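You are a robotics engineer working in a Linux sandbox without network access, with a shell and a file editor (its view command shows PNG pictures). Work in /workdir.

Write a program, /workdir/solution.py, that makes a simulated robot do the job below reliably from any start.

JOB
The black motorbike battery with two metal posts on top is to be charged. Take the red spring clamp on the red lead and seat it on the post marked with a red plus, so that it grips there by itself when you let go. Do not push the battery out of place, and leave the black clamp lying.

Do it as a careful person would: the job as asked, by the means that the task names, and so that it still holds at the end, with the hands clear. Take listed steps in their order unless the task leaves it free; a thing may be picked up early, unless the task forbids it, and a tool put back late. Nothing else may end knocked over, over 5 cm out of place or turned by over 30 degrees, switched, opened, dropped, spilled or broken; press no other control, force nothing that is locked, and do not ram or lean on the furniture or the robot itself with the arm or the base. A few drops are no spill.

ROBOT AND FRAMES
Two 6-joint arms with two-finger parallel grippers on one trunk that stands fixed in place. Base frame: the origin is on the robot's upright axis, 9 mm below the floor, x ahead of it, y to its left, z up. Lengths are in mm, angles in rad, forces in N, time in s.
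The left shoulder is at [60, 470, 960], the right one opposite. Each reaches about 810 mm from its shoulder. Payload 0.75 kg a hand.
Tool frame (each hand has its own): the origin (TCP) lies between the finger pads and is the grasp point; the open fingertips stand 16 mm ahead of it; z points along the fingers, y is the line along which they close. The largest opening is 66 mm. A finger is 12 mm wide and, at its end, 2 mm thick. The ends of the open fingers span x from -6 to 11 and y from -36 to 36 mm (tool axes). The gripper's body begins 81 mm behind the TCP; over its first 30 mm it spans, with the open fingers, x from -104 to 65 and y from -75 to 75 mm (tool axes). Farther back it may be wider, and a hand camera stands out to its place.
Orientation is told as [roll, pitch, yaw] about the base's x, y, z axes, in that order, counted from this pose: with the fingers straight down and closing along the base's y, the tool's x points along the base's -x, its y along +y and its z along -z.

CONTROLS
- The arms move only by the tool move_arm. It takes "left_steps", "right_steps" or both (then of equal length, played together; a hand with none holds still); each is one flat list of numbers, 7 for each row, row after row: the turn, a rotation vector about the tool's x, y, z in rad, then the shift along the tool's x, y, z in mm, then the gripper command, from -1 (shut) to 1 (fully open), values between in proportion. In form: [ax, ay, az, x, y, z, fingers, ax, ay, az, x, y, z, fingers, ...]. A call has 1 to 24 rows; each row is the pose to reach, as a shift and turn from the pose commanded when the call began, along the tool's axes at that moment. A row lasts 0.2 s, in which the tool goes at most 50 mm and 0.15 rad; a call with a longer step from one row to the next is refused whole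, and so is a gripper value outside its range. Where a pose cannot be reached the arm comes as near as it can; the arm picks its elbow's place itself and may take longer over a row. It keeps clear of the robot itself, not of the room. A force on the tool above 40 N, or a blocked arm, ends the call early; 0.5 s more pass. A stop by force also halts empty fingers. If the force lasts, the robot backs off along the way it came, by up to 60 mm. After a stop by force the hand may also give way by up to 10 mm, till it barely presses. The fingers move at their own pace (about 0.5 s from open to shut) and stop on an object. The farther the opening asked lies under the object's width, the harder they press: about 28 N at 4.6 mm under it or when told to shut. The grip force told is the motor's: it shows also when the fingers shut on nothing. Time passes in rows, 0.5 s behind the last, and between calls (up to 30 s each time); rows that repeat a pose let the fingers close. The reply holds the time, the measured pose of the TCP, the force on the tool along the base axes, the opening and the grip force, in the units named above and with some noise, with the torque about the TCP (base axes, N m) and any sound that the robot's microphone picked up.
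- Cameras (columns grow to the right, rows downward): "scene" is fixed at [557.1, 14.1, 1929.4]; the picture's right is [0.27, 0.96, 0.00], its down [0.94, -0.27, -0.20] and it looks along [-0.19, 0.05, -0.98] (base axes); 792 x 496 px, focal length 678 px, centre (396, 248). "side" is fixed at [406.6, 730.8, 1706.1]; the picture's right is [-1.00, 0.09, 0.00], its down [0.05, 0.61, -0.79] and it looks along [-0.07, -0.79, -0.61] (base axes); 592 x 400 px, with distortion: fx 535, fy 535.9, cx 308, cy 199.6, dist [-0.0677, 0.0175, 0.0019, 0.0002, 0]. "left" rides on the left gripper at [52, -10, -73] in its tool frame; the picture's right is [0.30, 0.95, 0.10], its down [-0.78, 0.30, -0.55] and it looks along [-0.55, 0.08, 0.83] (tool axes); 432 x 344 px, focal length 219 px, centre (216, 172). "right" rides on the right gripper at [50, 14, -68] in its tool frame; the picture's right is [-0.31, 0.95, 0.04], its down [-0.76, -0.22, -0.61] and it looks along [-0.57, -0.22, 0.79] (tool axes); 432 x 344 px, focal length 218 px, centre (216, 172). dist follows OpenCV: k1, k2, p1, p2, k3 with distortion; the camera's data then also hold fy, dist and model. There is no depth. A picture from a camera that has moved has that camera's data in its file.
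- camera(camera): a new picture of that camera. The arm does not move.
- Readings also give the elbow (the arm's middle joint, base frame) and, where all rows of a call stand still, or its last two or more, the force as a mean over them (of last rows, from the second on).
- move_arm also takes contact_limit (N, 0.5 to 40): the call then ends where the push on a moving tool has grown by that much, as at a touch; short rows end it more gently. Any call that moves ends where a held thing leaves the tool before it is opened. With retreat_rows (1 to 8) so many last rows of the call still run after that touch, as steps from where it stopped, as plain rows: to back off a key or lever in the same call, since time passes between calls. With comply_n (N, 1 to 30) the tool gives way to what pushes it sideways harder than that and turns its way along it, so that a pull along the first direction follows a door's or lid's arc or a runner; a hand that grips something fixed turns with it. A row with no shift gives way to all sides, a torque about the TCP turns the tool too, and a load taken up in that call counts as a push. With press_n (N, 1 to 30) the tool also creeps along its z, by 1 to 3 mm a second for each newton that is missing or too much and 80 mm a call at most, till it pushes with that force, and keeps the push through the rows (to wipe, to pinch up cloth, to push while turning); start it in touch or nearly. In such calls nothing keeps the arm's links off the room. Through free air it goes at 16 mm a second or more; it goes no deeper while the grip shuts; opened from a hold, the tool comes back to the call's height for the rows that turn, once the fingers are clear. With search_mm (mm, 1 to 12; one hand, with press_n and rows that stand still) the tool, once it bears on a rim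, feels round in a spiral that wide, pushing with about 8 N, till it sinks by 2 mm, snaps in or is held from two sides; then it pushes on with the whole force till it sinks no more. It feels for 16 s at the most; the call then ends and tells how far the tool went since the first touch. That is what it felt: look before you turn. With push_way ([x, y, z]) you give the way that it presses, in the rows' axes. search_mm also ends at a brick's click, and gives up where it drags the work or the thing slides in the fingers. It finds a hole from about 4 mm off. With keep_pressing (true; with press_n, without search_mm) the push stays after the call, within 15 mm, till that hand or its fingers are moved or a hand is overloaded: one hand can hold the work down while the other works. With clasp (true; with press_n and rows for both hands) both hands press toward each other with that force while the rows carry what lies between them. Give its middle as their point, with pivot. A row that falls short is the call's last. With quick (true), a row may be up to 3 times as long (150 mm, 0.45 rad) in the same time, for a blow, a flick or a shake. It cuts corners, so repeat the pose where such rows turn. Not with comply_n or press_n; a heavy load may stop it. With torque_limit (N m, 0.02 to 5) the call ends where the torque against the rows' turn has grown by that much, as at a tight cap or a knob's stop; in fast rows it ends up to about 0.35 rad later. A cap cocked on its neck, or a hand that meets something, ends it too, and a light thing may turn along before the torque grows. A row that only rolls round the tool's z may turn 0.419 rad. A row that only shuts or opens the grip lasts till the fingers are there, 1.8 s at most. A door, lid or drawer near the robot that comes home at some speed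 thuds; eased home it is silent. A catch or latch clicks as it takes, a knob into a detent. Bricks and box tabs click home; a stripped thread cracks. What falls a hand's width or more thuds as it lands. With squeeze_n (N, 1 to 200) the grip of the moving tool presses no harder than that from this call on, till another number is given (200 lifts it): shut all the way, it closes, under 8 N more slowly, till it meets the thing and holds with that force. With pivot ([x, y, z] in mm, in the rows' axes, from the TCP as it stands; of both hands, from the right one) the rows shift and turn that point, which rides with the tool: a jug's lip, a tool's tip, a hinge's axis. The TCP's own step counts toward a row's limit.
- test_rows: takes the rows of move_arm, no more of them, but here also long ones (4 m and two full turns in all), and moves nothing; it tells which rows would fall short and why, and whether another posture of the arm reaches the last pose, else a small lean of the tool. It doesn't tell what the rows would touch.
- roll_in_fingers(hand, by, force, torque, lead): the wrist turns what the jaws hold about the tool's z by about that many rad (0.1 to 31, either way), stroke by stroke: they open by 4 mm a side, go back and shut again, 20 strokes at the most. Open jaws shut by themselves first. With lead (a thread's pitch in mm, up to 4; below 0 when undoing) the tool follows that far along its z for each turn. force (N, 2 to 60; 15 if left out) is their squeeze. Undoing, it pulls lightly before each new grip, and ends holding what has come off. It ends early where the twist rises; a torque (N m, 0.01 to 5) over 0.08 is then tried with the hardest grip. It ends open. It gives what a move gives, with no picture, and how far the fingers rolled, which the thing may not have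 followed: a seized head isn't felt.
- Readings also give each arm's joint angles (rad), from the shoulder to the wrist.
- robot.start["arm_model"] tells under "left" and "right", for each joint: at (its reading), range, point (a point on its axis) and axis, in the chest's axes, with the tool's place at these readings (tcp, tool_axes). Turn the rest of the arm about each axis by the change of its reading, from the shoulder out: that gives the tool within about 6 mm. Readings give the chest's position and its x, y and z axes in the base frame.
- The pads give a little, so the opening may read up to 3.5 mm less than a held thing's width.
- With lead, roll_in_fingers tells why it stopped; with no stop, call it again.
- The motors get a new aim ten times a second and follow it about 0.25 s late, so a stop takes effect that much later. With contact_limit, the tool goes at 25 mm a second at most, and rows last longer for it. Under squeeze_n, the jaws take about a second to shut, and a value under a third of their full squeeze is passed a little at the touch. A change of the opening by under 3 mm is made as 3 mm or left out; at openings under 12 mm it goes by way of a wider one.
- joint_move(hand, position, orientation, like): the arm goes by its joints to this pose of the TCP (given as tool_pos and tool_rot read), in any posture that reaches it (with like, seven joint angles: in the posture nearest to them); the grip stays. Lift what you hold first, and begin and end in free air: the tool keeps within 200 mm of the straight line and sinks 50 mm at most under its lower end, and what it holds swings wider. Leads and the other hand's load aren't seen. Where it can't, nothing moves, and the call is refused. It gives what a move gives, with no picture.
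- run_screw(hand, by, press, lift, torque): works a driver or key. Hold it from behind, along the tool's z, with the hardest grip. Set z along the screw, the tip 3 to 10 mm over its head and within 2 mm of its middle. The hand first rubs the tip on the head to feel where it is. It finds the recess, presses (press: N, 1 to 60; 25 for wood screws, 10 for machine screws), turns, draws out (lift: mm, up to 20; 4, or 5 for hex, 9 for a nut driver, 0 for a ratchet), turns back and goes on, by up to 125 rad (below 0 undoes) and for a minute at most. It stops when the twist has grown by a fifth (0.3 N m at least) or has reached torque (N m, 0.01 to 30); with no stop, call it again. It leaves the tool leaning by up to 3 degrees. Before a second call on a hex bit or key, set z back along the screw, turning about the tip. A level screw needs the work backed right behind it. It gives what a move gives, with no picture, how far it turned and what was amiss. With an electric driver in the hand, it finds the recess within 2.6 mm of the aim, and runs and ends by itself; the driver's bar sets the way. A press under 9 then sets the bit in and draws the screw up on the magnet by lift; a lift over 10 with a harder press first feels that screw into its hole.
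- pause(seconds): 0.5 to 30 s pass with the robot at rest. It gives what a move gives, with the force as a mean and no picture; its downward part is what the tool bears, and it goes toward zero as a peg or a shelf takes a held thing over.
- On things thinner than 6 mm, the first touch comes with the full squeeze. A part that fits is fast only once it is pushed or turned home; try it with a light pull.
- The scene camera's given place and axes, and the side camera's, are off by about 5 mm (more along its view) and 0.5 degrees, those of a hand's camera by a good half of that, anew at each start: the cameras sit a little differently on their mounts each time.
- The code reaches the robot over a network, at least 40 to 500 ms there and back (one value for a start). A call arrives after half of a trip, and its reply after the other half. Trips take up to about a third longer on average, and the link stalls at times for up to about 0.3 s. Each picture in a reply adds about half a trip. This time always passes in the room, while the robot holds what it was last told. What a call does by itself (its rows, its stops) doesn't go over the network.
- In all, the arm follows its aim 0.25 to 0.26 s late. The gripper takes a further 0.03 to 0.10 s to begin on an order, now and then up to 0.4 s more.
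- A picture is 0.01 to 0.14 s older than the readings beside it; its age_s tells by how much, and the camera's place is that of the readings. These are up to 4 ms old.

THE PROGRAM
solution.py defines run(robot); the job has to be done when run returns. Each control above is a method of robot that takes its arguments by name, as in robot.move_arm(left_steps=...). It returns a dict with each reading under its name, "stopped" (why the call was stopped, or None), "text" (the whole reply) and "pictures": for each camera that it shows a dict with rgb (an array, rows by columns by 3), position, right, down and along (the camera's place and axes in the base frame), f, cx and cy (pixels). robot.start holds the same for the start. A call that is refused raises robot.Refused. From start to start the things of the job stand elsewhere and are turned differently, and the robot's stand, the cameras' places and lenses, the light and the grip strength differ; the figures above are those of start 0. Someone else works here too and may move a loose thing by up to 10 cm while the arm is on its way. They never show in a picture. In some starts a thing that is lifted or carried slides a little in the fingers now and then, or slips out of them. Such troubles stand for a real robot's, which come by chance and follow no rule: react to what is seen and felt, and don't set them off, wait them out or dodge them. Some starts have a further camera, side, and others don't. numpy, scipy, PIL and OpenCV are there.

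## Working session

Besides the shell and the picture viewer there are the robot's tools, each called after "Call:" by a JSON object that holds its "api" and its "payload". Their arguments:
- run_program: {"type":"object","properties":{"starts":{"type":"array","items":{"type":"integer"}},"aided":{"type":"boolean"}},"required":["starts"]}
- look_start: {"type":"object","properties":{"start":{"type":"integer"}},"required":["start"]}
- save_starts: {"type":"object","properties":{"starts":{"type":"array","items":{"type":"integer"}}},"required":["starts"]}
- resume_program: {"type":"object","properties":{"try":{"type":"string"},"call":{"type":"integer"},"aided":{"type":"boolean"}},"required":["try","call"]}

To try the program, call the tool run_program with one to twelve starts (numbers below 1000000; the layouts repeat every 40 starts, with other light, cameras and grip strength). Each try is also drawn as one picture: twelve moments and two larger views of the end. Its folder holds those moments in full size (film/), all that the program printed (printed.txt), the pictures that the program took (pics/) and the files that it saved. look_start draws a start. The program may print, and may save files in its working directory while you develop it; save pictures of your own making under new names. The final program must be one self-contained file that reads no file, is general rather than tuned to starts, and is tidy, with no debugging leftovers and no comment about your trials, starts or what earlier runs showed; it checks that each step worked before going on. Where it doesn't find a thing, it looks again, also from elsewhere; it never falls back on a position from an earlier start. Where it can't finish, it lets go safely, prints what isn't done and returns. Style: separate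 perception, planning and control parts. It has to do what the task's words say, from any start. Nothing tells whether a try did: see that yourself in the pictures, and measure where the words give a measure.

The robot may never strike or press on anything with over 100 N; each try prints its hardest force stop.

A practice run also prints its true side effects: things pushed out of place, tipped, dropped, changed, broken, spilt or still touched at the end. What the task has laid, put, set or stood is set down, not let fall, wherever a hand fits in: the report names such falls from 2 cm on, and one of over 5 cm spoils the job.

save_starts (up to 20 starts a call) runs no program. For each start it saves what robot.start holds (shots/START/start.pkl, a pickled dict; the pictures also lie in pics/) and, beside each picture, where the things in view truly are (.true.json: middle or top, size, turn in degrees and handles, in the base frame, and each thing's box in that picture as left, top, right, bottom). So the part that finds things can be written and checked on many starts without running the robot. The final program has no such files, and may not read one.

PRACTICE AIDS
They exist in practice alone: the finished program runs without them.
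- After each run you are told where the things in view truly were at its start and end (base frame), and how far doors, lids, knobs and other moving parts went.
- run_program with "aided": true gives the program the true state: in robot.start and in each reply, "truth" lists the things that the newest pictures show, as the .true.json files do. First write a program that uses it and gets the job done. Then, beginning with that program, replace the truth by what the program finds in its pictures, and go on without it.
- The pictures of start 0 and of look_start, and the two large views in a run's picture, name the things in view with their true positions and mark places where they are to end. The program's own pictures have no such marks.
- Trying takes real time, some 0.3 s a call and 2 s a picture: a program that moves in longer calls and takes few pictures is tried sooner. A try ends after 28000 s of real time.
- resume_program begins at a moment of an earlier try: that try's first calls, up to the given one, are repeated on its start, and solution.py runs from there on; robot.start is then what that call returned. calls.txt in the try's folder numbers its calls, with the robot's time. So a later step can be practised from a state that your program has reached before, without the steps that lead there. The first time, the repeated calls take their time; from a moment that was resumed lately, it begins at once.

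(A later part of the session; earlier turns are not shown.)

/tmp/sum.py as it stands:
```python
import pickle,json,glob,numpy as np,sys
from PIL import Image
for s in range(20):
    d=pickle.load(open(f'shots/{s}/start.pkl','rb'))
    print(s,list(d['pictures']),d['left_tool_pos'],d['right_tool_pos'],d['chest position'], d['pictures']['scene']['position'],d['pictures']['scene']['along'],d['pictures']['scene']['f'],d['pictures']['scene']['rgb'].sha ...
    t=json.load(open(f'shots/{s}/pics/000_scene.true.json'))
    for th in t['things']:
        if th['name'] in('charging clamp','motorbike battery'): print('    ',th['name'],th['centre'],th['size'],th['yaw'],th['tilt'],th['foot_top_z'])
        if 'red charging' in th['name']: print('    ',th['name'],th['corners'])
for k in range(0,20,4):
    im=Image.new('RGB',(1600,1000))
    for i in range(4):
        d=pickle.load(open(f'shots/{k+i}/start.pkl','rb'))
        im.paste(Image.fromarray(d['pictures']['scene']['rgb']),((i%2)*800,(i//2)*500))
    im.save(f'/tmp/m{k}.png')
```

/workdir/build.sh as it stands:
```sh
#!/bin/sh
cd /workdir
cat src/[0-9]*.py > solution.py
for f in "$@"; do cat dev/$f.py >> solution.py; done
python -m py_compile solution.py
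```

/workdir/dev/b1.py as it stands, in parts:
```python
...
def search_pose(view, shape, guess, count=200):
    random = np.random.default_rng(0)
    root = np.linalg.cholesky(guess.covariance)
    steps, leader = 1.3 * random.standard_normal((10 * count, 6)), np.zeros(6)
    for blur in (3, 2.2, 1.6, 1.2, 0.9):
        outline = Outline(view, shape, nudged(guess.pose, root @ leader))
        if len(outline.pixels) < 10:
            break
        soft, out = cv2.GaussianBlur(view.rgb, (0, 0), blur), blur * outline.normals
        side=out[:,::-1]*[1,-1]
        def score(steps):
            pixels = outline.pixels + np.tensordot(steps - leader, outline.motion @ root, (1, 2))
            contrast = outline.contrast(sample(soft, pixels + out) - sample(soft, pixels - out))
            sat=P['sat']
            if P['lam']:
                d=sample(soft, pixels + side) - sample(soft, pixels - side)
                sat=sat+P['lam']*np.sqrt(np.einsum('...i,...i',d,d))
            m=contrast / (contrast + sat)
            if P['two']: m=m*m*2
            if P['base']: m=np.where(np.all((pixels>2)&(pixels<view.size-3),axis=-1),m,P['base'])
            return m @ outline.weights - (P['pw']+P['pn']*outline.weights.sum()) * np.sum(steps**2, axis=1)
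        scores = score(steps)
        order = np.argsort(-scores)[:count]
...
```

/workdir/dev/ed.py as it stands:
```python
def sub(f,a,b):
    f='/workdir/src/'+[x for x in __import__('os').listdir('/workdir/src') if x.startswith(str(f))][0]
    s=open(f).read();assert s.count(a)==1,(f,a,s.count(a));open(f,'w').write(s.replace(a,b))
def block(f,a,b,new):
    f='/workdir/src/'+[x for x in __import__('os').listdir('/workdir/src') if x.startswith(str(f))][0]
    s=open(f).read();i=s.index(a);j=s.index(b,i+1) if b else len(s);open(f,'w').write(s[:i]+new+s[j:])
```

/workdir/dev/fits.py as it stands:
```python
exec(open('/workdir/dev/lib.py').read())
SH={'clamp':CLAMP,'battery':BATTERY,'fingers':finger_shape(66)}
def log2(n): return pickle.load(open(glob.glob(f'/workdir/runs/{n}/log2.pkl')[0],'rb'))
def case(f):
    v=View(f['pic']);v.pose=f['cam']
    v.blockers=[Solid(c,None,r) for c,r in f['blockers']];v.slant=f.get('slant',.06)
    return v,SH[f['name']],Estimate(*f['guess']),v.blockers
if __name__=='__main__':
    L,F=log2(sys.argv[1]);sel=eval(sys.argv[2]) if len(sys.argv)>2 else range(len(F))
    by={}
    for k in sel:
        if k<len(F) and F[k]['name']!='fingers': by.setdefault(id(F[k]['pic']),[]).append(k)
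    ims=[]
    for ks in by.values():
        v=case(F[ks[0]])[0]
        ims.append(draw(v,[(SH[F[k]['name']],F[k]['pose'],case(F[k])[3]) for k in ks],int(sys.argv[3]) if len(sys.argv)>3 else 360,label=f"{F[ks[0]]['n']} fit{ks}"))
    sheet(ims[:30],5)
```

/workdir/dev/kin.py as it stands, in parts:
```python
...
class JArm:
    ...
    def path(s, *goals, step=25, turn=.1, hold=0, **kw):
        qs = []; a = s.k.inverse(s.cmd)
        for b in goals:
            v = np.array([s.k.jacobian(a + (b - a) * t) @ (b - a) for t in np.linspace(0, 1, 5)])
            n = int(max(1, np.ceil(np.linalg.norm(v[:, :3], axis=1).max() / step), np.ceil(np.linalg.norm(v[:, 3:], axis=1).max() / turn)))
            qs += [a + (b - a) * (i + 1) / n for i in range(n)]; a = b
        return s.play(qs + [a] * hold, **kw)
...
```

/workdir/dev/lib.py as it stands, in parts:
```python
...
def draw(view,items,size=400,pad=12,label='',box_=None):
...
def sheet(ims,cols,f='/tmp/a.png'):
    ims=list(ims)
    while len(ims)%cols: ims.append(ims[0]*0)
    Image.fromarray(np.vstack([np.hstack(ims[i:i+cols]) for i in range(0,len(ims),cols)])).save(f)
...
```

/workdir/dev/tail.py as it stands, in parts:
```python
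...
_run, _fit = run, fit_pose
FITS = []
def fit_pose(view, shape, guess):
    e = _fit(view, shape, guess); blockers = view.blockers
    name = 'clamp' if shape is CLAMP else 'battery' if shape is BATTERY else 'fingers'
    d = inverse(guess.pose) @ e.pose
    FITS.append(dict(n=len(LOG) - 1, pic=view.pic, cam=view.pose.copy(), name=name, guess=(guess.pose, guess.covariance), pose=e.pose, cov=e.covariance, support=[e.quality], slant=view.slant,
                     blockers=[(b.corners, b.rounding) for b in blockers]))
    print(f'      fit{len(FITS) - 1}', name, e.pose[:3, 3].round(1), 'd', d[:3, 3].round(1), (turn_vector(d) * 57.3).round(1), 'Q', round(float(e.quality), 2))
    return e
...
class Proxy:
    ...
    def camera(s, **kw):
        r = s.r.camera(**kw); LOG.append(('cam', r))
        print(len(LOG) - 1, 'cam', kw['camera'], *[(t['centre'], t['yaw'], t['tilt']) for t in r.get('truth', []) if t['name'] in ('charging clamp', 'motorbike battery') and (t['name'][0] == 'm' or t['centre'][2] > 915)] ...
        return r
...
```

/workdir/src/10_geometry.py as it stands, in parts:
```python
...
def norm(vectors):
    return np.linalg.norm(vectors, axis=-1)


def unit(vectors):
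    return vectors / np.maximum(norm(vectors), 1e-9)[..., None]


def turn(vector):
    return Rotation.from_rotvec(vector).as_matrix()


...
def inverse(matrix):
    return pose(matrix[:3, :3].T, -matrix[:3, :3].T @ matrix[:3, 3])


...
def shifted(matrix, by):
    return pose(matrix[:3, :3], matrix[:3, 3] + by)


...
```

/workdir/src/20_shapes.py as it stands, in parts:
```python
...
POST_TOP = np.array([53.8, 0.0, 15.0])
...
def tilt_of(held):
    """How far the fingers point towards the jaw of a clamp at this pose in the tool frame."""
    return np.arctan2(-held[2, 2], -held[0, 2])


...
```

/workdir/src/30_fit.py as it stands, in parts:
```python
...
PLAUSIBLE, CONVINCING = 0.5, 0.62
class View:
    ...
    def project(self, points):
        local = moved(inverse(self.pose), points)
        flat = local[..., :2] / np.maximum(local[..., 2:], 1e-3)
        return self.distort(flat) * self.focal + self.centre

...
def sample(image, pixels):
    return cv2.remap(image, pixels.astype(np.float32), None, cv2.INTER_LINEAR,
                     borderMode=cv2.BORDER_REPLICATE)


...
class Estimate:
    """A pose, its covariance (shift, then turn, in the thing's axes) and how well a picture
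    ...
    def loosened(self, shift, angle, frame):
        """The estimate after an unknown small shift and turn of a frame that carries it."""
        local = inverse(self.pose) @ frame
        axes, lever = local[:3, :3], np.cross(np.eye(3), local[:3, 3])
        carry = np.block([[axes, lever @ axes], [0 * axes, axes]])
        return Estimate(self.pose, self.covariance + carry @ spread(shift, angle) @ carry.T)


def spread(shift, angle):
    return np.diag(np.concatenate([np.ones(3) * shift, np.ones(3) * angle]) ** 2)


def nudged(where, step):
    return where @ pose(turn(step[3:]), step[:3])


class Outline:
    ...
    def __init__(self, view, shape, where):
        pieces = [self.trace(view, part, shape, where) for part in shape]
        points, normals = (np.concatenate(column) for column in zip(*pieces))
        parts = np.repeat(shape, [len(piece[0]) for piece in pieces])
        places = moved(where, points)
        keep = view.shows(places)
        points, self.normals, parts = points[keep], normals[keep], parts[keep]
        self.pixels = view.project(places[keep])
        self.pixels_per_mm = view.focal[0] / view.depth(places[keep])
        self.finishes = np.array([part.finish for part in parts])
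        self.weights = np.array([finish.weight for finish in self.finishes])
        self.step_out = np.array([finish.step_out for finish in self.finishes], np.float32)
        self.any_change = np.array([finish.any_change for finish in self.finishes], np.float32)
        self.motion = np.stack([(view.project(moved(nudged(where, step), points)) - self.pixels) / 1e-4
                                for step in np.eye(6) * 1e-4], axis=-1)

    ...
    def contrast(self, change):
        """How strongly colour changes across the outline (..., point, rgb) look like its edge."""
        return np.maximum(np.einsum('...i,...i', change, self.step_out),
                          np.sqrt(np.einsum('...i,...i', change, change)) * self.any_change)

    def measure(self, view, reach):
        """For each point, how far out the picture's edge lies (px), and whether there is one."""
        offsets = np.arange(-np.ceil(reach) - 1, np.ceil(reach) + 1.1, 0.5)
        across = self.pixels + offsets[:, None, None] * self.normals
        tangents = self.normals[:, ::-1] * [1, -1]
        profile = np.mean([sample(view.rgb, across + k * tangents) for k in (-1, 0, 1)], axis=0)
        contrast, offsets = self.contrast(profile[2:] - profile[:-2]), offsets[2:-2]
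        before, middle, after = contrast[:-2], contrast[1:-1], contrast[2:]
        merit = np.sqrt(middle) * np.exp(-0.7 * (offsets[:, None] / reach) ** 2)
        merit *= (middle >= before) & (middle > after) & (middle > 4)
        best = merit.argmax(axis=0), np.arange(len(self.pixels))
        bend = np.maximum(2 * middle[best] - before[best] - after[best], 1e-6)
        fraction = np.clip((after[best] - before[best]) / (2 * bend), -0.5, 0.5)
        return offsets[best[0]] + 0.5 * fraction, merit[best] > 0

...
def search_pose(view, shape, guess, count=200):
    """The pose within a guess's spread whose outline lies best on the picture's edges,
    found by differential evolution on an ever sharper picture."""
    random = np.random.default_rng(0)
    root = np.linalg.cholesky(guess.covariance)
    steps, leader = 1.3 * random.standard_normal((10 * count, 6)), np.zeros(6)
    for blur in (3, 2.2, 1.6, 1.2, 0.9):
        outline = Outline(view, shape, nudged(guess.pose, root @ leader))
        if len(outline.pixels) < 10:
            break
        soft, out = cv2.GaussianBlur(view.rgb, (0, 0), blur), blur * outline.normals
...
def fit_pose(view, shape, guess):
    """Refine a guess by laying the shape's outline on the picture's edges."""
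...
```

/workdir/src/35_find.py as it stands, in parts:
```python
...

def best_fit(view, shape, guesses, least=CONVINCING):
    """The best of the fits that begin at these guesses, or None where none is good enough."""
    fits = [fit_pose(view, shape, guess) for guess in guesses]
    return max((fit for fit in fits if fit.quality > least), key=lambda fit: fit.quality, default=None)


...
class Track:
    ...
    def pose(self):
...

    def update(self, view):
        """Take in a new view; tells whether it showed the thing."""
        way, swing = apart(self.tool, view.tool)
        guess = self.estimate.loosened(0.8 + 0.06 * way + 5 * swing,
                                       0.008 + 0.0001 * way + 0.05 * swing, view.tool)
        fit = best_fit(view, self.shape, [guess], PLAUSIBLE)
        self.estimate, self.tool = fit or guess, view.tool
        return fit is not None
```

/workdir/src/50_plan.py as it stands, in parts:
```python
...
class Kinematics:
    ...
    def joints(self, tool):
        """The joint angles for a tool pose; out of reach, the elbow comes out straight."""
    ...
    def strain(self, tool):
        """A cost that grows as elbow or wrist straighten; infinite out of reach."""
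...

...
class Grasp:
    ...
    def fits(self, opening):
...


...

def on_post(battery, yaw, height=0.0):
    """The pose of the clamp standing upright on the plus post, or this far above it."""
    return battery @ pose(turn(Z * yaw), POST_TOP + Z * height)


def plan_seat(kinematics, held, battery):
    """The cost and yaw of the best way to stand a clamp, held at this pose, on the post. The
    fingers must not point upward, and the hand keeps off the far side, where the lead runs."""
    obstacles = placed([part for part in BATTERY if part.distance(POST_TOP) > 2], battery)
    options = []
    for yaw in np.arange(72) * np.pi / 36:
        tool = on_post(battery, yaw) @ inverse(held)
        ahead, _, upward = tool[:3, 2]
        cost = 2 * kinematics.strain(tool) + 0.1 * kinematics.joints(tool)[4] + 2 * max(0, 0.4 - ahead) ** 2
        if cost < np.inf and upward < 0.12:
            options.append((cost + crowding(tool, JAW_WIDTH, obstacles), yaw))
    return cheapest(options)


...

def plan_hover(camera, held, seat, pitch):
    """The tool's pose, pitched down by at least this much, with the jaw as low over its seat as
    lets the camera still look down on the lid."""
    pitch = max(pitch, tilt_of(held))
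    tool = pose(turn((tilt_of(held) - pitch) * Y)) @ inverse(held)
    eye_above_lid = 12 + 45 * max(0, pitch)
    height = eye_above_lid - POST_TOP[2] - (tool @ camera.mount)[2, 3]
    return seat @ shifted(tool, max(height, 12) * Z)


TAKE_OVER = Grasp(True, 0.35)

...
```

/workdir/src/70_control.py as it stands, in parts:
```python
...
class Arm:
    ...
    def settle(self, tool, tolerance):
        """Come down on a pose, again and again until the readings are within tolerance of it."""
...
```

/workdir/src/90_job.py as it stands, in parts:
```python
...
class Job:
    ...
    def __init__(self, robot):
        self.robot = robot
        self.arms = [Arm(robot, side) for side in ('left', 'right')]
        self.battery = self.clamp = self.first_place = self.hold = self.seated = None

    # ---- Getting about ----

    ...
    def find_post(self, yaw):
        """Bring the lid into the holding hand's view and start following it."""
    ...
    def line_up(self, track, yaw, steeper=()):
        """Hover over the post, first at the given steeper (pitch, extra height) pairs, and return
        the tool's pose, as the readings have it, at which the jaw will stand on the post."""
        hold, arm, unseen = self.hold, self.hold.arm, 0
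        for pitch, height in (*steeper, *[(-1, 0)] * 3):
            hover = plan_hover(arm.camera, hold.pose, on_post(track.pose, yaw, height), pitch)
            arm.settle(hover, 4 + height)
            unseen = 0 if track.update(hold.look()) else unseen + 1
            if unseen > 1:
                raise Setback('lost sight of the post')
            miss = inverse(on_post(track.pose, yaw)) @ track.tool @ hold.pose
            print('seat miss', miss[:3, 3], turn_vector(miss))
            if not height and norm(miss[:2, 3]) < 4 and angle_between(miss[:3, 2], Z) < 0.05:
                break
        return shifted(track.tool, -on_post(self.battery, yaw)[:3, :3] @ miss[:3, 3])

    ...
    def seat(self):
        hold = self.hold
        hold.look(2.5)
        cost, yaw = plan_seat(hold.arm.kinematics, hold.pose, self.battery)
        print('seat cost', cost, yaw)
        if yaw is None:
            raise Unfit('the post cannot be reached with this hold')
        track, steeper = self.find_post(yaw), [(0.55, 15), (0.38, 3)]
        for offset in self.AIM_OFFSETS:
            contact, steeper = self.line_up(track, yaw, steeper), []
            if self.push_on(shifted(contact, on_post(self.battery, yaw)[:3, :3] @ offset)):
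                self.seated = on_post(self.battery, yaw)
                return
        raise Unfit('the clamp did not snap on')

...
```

View /tmp/a.png

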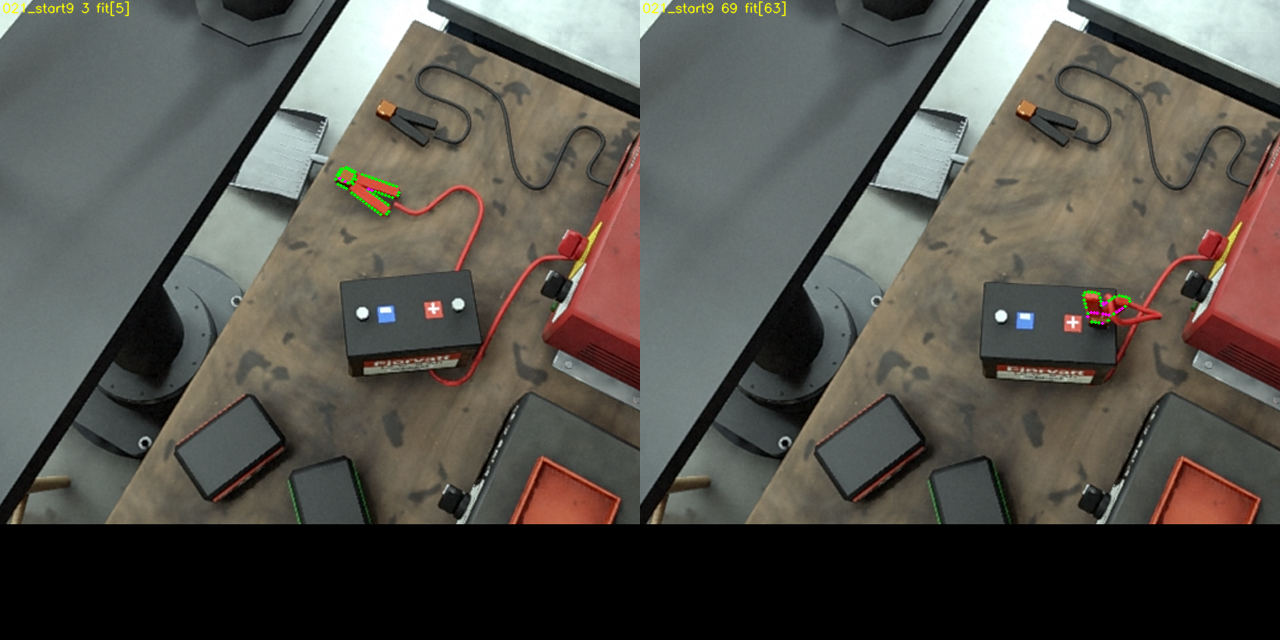

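```bash
cd /workdir && export OMP_NUM_THREADS=1 OPENBLAS_NUM_THREADS=1 && cat dev/ed.py; cp -r src /tmp/src_021; python - <<'E'
exec(open('dev/ed.py').read())
sub(30,'''    """The pose within a guess's spread whose outline lies best on the picture's edges,
    found by differential evolution on an ever sharper picture."""''','''    """The pose within a guess's spread whose outline lies best on the picture's edges, found by
    differential evolution on an ever sharper picture. Change along an edge counts as clutter."""''')
sub(30,'''        soft, out = cv2.GaussianBlur(view.rgb, (0, 0), blur), blur * outline.normals

        def score(steps):
            pixels = outline.pixels + np.tensordot(steps - leader, outline.motion @ root, (1, 2))
            contrast = outline.contrast(sample(soft, pixels + out) - sample(soft, pixels - out))
            return contrast / (contrast + 30) @ outline.weights - 0.3 * np.sum(steps**2, axis=1)
''','''        soft = cv2.GaussianBlur(view.rgb, (0, 0), blur)

        def score(steps):
            pixels = outline.pixels + np.tensordot(steps - leader, outline.motion @ root, (1, 2))
            across, along = (sample(soft, pixels + blur * way) - sample(soft, pixels - blur * way)
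                             for way in (outline.normals, outline.tangents))
            contrast = outline.contrast(across)
            merit = contrast / (contrast + 15 + 4 * norm(along)) @ outline.weights
            return merit - (0.3 + 0.005 * outline.weights.sum()) * norm(steps) ** 2
''')
sub(30,'''        self.pixels = view.project(places[keep])
''','''        self.pixels, self.tangents = view.project(places[keep]), self.normals[:, ::-1] * [1, -1]
''')
sub(30,'''        tangents = self.normals[:, ::-1] * [1, -1]
        profile = np.mean([sample(view.rgb, across + k * tangents) for k in (-1, 0, 1)], axis=0)''','''        profile = sum(sample(view.rgb, across + k * self.tangents) for k in (-1, 0, 1)) / 3''')
sub(30,'''                          np.sqrt(np.einsum('...i,...i', change, change)) * self.any_change)''','''                          norm(change) * self.any_change)''')
sub(10,'''    return np.linalg.norm(vectors, axis=-1)''','''    return np.sqrt(np.einsum('...i,...i', vectors, vectors))''')
E
cat > dev/b2.py <<'E'
# re-run every logged fit with the present code; report views whose best quality changes
exec(open('/workdir/dev/fits.py').read().split("if __name__")[0])
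import os
from multiprocessing import Pool
cv2.setNumThreads(1)
RUNS=sorted(os.path.basename(d) for g in os.environ.get('R','02*').split(',') for d in glob.glob('/workdir/runs/'+g))
def one(run):
    L,F=log2(run);by={};out=[]
    for f in F[:70]:
        if f['name']=='fingers' and f['n']>0: continue
        v,sh,g,_=case(f);e=fit_pose(v,sh,g);by.setdefault((f['n'],f['name'],id(f['pic'])),[]).append((f['support'][0],e.quality))
    for k,q in by.items():
        a,b=np.max(q,0)
        if abs(a-b)>.08 and max(a,b)>.45: out.append('%d%s %.2f>%.2f'%(k[0],k[1][0],a,b))
    return run,len(by),out
with Pool(2) as p:
    for r in p.imap(one,RUNS): print(*r)
E
time python dev/b2.py
```

```text
def sub(f,a,b):
    f='/workdir/src/'+[x for x in __import__('os').listdir('/workdir/src') if x.startswith(str(f))][0]
    s=open(f).read();assert s.count(a)==1,(f,a,s.count(a));open(f,'w').write(s.replace(a,b))
def block(f,a,b,new):
    f='/workdir/src/'+[x for x in __import__('os').listdir('/workdir/src') if x.startswith(str(f))][0]
    s=open(f).read();i=s.index(a);j=s.index(b,i+1) if b else len(s);open(f,'w').write(s[:i]+new+s[j:])
020_start1 31 ['30c 0.78>0.86']
020_start13 32 ['57c 0.77>0.27']
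020_start17 24 []
020_start4 22 ['29c 0.85>0.76']
020_start6 22 []
020_start8 30 []
021_start12 22 []
021_start15 50 ['24b 0.25>0.74', '26c 0.74>0.86', '26b 0.31>0.79', '32c 0.75>0.85', '32b 0.24>0.59', '34b 0.30>0.82', '36c 0.78>0.87', '40b 0.22>0.62', '42b 0.29>0.88', '49b 0.24>0.64', '51b 0.31>0.87', '57b 0.20>0.62']
021_start16 22 ['28b 0.65>0.84']
021_start43 22 ['40c 0.68>0.78']
021_start45 49 ['23c 0.68>0.76', '23b 0.17>0.45', '25b 0.27>0.75', '29c 0.76>0.64', '31b 0.19>0.60', '33b 0.22>0.68', '39b 0.19>0.65', '41b 0.22>0.93', '43c 0.77>0.67', '47b 0.22>0.65', '49c 0.65>0.74', '49b 0.18>0.74', '51c 0.78>0.65', '55b 0.19>0.59']
021_start47 52 ['26b 0.25>0.71', '34b 0.24>0.59', '42b 0.25>0.58', '50b 0.23>0.60', '58b 0.24>0.63']
021_start54 25 ['30c 0.86>0.77', '30b 0.85>0.99']
021_start9 26 ['27b 0.27>0.52']
real	0m51.487s
user	1m33.833s
sys	0m2.625s
```

```bash
cd /workdir && export OMP_NUM_THREADS=1 OPENBLAS_NUM_THREADS=1 && cat > dev/refit.py <<'E'
exec(open('/workdir/dev/fits.py').read().split("if __name__")[0])
ims=[]
for a in sys.argv[1:]:
  run,ns=a.split(':');L,F=log2(run)
  for n in ns.split(','):
    fs=[f for f in F if f['n']==int(n[:-1]) and f['name'][0]==n[-1]]
    es=[fit_pose(*case(f)[:3]) for f in fs];e=max(es,key=lambda e:e.quality);v,sh,g,b=case(fs[0])
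    print(run,n,[round(x.quality,2) for x in es],[round(f['support'][0],2) for f in fs])
    ims.append(draw(v,[(sh,e.pose,b)],520,label=f"{run} {n}",box_=(*(v.size/2),v.size.max()/2))[50:420])
sheet(ims,3)
E
python dev/refit.py 020_start13:57c 021_start45:23b,31b 021_start47:34b,28b 021_start9:27b; grep -A6 "^5[5-7] " runs/020_start13/printed.txt | cut -c1-150
```

```text
020_start13 57c [np.float64(0.27)] [np.float64(0.77)]
021_start45 23b [np.float64(0.45)] [np.float64(0.17)]
021_start45 31b [np.float64(0.6)] [np.float64(0.19)]
021_start47 34b [np.float64(0.59)] [np.float64(0.24)]
021_start47 28b [np.float64(0.22)] [np.float64(0.24)]
021_start9 27b [np.float64(0.52)] [np.float64(0.27)]
55 cam left ([403.0, -83.0, 1076.0], -118.0, 29) ([442.0, -86.0, 948.0], 158.0, 3)
      fit50 clamp [ 398.7  -57.1 1033.1] d [ 0.1  0.  -0. ] [ 0.5 -0.2  0.2] Q 0.89
held tip [-6.86  0.07  9.99] -0.1
      fit51 battery [453.3 -71.1 993.1] d [-3.3 -3.5  1.1] [-0.1  0.6  0.7] Q 0.88
seat miss [ 3.55  3.93 22.85] [-0.   -0.49 -0.01]
56 l line_up>settle 101.7 [397.0, -52.9, 1063.4] e,w 1.35 0.918 F [1.7, -1.1, 4.8] gap 21.0  
57 cam left ([399.0, -83.0, 1091.0], -118.0, 28) ([442.0, -86.0, 948.0], 158.0, 3)
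      fit52 clamp [ 401.2  -54.7 1051.5] d [4.  0.1 0.3] [  0.8 -24.6   0.2] Q 0.77
Setback: the clamp has shifted too far between the fingers.
58 l put_down>travel 108.2 [327.7, 111.1, 1151.7] e,w 0.74 1.805 F [4.7, -7.4, -11.7] gap 21.0  
59 l put_down>travel 109.6 [301.3, 115.0, 1169.7] e,w 0.67 1.897 F [4.19, -5.84, -11.02] gap 21.0  
60 cam left ([319.0, 107.0, 1134.0], -89.0, 143) ([439.0, -77.0, 948.0], 165.0, 3)
      fit53 clamp [ 293.3  114.6 1167.3] d [5.2 0.3 1.2] [ 0.4  9.  -0. ] Q 0.37
```

View /tmp/a.png

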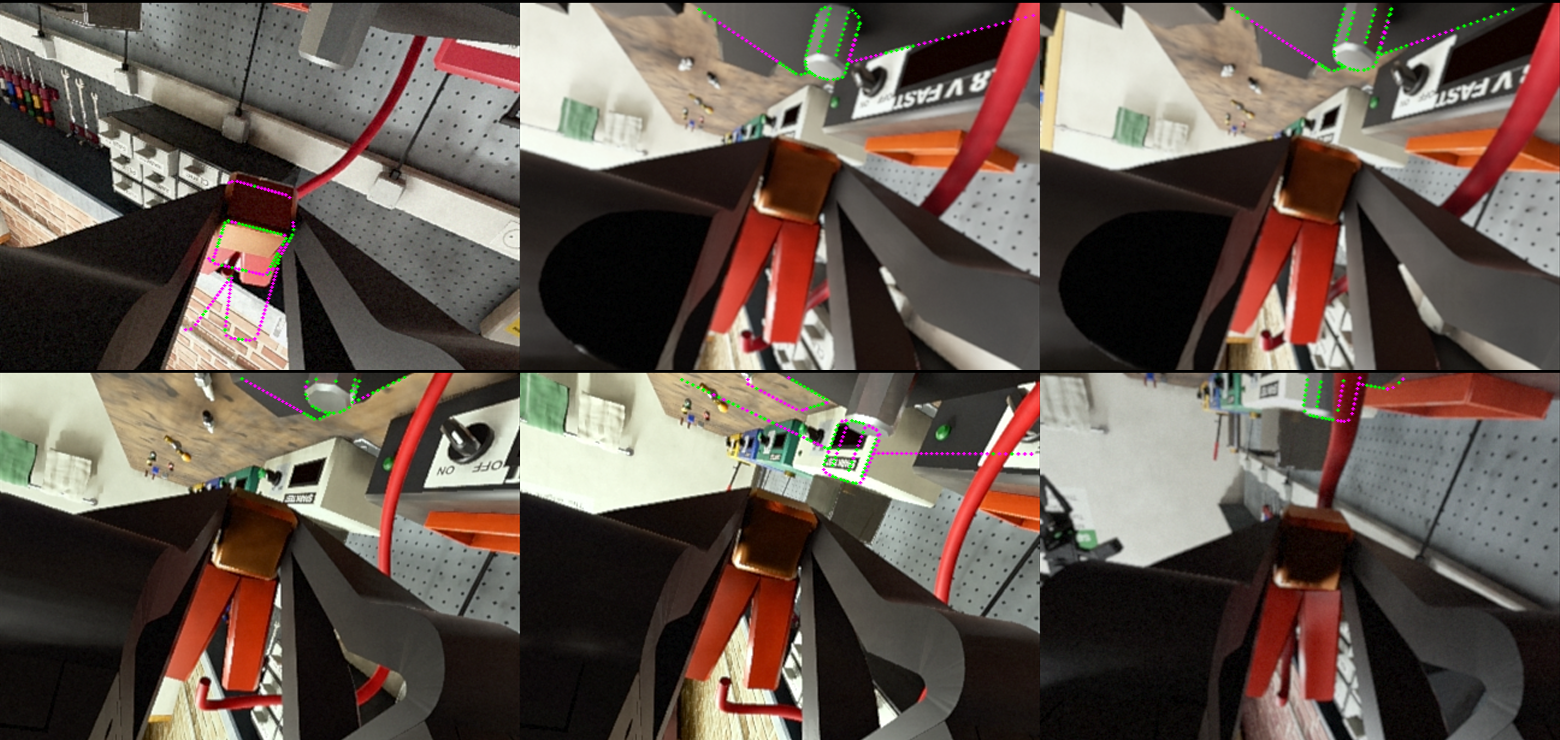

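```bash
cd /workdir && export OMP_NUM_THREADS=1 OPENBLAS_NUM_THREADS=1 && python - <<'E'
exec(open('dev/ed.py').read())
sub(30,'''def fit_pose(view, shape, guess):
    """Refine a guess by laying the shape's outline on the picture's edges."""
    where = search_pose(view, shape, guess)
''','''def fit_pose(view, shape, guess, region=None):
    """Refine a guess by laying the shape's outline on the picture's edges. The search covers the
    guess's whole spread, or else the given region of it."""
    where = search_pose(view, shape, region or guess)
''')
sub(30,'''        return Estimate(self.pose, self.covariance + carry @ spread(shift, angle) @ carry.T)
''','''        return Estimate(self.pose, self.covariance + carry @ spread(shift, angle) @ carry.T)

    def regions(self):
        """Narrower estimates that together cover the likely places."""
        steps = np.linalg.cholesky(self.covariance).T[:3]
        return [Estimate(nudged(self.pose, step), self.covariance / 5)
                for step in (np.zeros(6), *steps, *-steps)]
''')
sub(35,'''def best_fit(view, shape, guesses, least=CONVINCING):
    """The best of the fits that begin at these guesses, or None where none is good enough."""
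    fits = [fit_pose(view, shape, guess) for guess in guesses]
    return max((fit for fit in fits if fit.quality > least), key=lambda fit: fit.quality, default=None)
''','''def best_fit(view, shape, guesses, least=CONVINCING, regions=(None,)):
    """The best of the fits that begin at these guesses, or None where none is good enough."""
    fits = [fit_pose(view, shape, guess, region) for guess in guesses for region in regions]
    best = max(fits, key=lambda fit: fit.quality)
    return best if best.quality > least else None
''')
sub(35,'''        fit = best_fit(view, self.shape, [guess], PLAUSIBLE)
''','''        fit = (best_fit(view, self.shape, [guess])
               or best_fit(view, self.shape, [guess], PLAUSIBLE, [guess, *guess.regions()]))
''')
block(50,'def plan_hover','TAKE_OVER =','''def plan_hover(camera, held, seat, pitch, stand_off):
    """The tool's pose, pitched down by at least this much, with the jaw as low over its seat as
    lets the camera still look down on the lid, and then drawn back along the line of sight."""
    pitch = max(pitch, tilt_of(held))
    tool = pose(turn((tilt_of(held) - pitch) * Y)) @ inverse(held)
    eye, eye_above_lid = (tool @ camera.mount)[:3, 3], 12 + 45 * max(0, pitch)
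    rise = max(eye_above_lid - POST_TOP[2] - eye[2], 14) * Z
    return seat @ shifted(tool, rise + stand_off * unit(eye + rise))


''')
sub(50,'def plan_seat(kinematics, held, battery):','def plan_seat(kinematics, held, battery, tried=()):')
sub(50,'''    fingers must not point upward, and the hand keeps off the far side, where the lead runs."""''','''    fingers must not point upward, and the hand keeps off the far side, where the lead runs, and
    off the yaws that were tried in vain."""''')
sub(50,'''        cost = 2 * kinematics.strain(tool) + 0.1 * kinematics.joints(tool)[4] + 2 * max(0, 0.4 - ahead) ** 2
''','''        cost = (2 * kinematics.strain(tool) + 0.1 * kinematics.joints(tool)[4]
                + 2 * max(0, 0.4 - ahead) ** 2 + 0.5 * sum(np.cos(yaw - np.array(tried)) > 0.98))
''')
sub(90,'''        self.battery = self.clamp = self.first_place = self.hold = self.seated = None
''','''        self.battery = self.clamp = self.first_place = self.hold = self.seated = None
        self.yaws_tried = []
''')
sub(90,'''        cost, yaw = plan_seat(hold.arm.kinematics, hold.pose, self.battery)
''','''        cost, yaw = plan_seat(hold.arm.kinematics, hold.pose, self.battery, self.yaws_tried)
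''')
sub(90,'''        track, steeper = self.find_post(yaw), [(0.55, 15), (0.38, 3)]
''','''        self.yaws_tried.append(yaw)
        track, steeper = self.find_post(yaw), [(0.62, 45), (0.55, 10), (0.38, 2)]
''')
sub(90,'''first at the given steeper (pitch, extra height) pairs''','''first at the given steeper (pitch, stand-off) pairs''')
sub(90,'''        for pitch, height in (*steeper, *[(-1, 0)] * 3):
            hover = plan_hover(arm.camera, hold.pose, on_post(track.pose, yaw, height), pitch)
            arm.settle(hover, 4 + height)''','''        for pitch, stand_off in (*steeper, *[(-1, 0)] * 3):
            hover = plan_hover(arm.camera, hold.pose, on_post(track.pose, yaw), pitch, stand_off)
            arm.settle(hover, 4 + stand_off)''')
sub(90,"if not height and norm","if not stand_off and norm")
sub(50,'''def on_post(battery, yaw, height=0.0):
    """The pose of the clamp standing upright on the plus post, or this far above it."""
    return battery @ pose(turn(Z * yaw), POST_TOP + Z * height)''','''def on_post(battery, yaw):
    """The pose of the clamp standing upright on the plus post."""
    return battery @ pose(turn(Z * yaw), POST_TOP)''')
s=open('dev/tail.py').read()
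s=s.replace("def fit_pose(view, shape, guess):\n    e = _fit(view, shape, guess)","def fit_pose(view, shape, guess, region=None):\n    e = _fit(view, shape, guess, region)")
open('dev/tail.py','w').write(s)
E
grep -n "on_post(" src/*.py | cut -c1-140; ./build.sh tail; cat dev/sum.py
```

```text
src/50_plan.py:157:def on_post(battery, yaw):
src/50_plan.py:169:        tool = on_post(battery, yaw) @ inverse(held)
src/50_plan.py:184:        axes = (on_post(battery, yaw + swing) @ Grasp(True, nod).pose)[:3, :3]
src/90_job.py:108:    def stands_on_post(self):
src/90_job.py:221:            hover = plan_hover(arm.camera, hold.pose, on_post(track.pose, yaw), pitch, stand_off)
src/90_job.py:226:            miss = inverse(on_post(track.pose, yaw)) @ track.tool @ hold.pose
src/90_job.py:230:        return shifted(track.tool, -on_post(self.battery, yaw)[:3, :3] @ miss[:3, 3])
src/90_job.py:257:            if self.push_on(shifted(contact, on_post(self.battery, yaw)[:3, :3] @ offset)):
src/90_job.py:258:                self.seated = on_post(self.battery, yaw)
src/90_job.py:270:        print('stands', self.stands_on_post())
src/90_job.py:271:        if not (seen or self.stands_on_post()):
exec(open('/workdir/dev/fits.py').read().split("if __name__")[0])
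import re,os
for d in sorted(sum([glob.glob('/workdir/runs/'+g) for g in sys.argv[1:]],[])):
    out=[]
    for l in open(d+'/printed.txt'):
        l=l.replace('np.float64','')
        if l.startswith('PLAN'): w=re.findall(r'-?\d+\.\d+(?:e-\d+)?',l);out.append('%s%s c%.1f t%.2f l%.1f'%(l[5].upper(),'' if 'True' in l else ' HANDLES',*map(float,w[:3])))
        elif l.startswith('RESULT'): w=re.findall(r'-?\d+\.\d*',l);out.append(('SNAP' if 'snap' in l else 'x')+'%.0f'%float(w[3]))
        elif l.startswith('Setback'): out.append('<slip>' if 'left the tool' in l else '<'+l[9:90].strip()+'>')
        elif re.match('stands|Not done|Traceback|The red',l): out.append(l.strip()[:12])
    print(os.path.basename(d),' | '.join(out))
```

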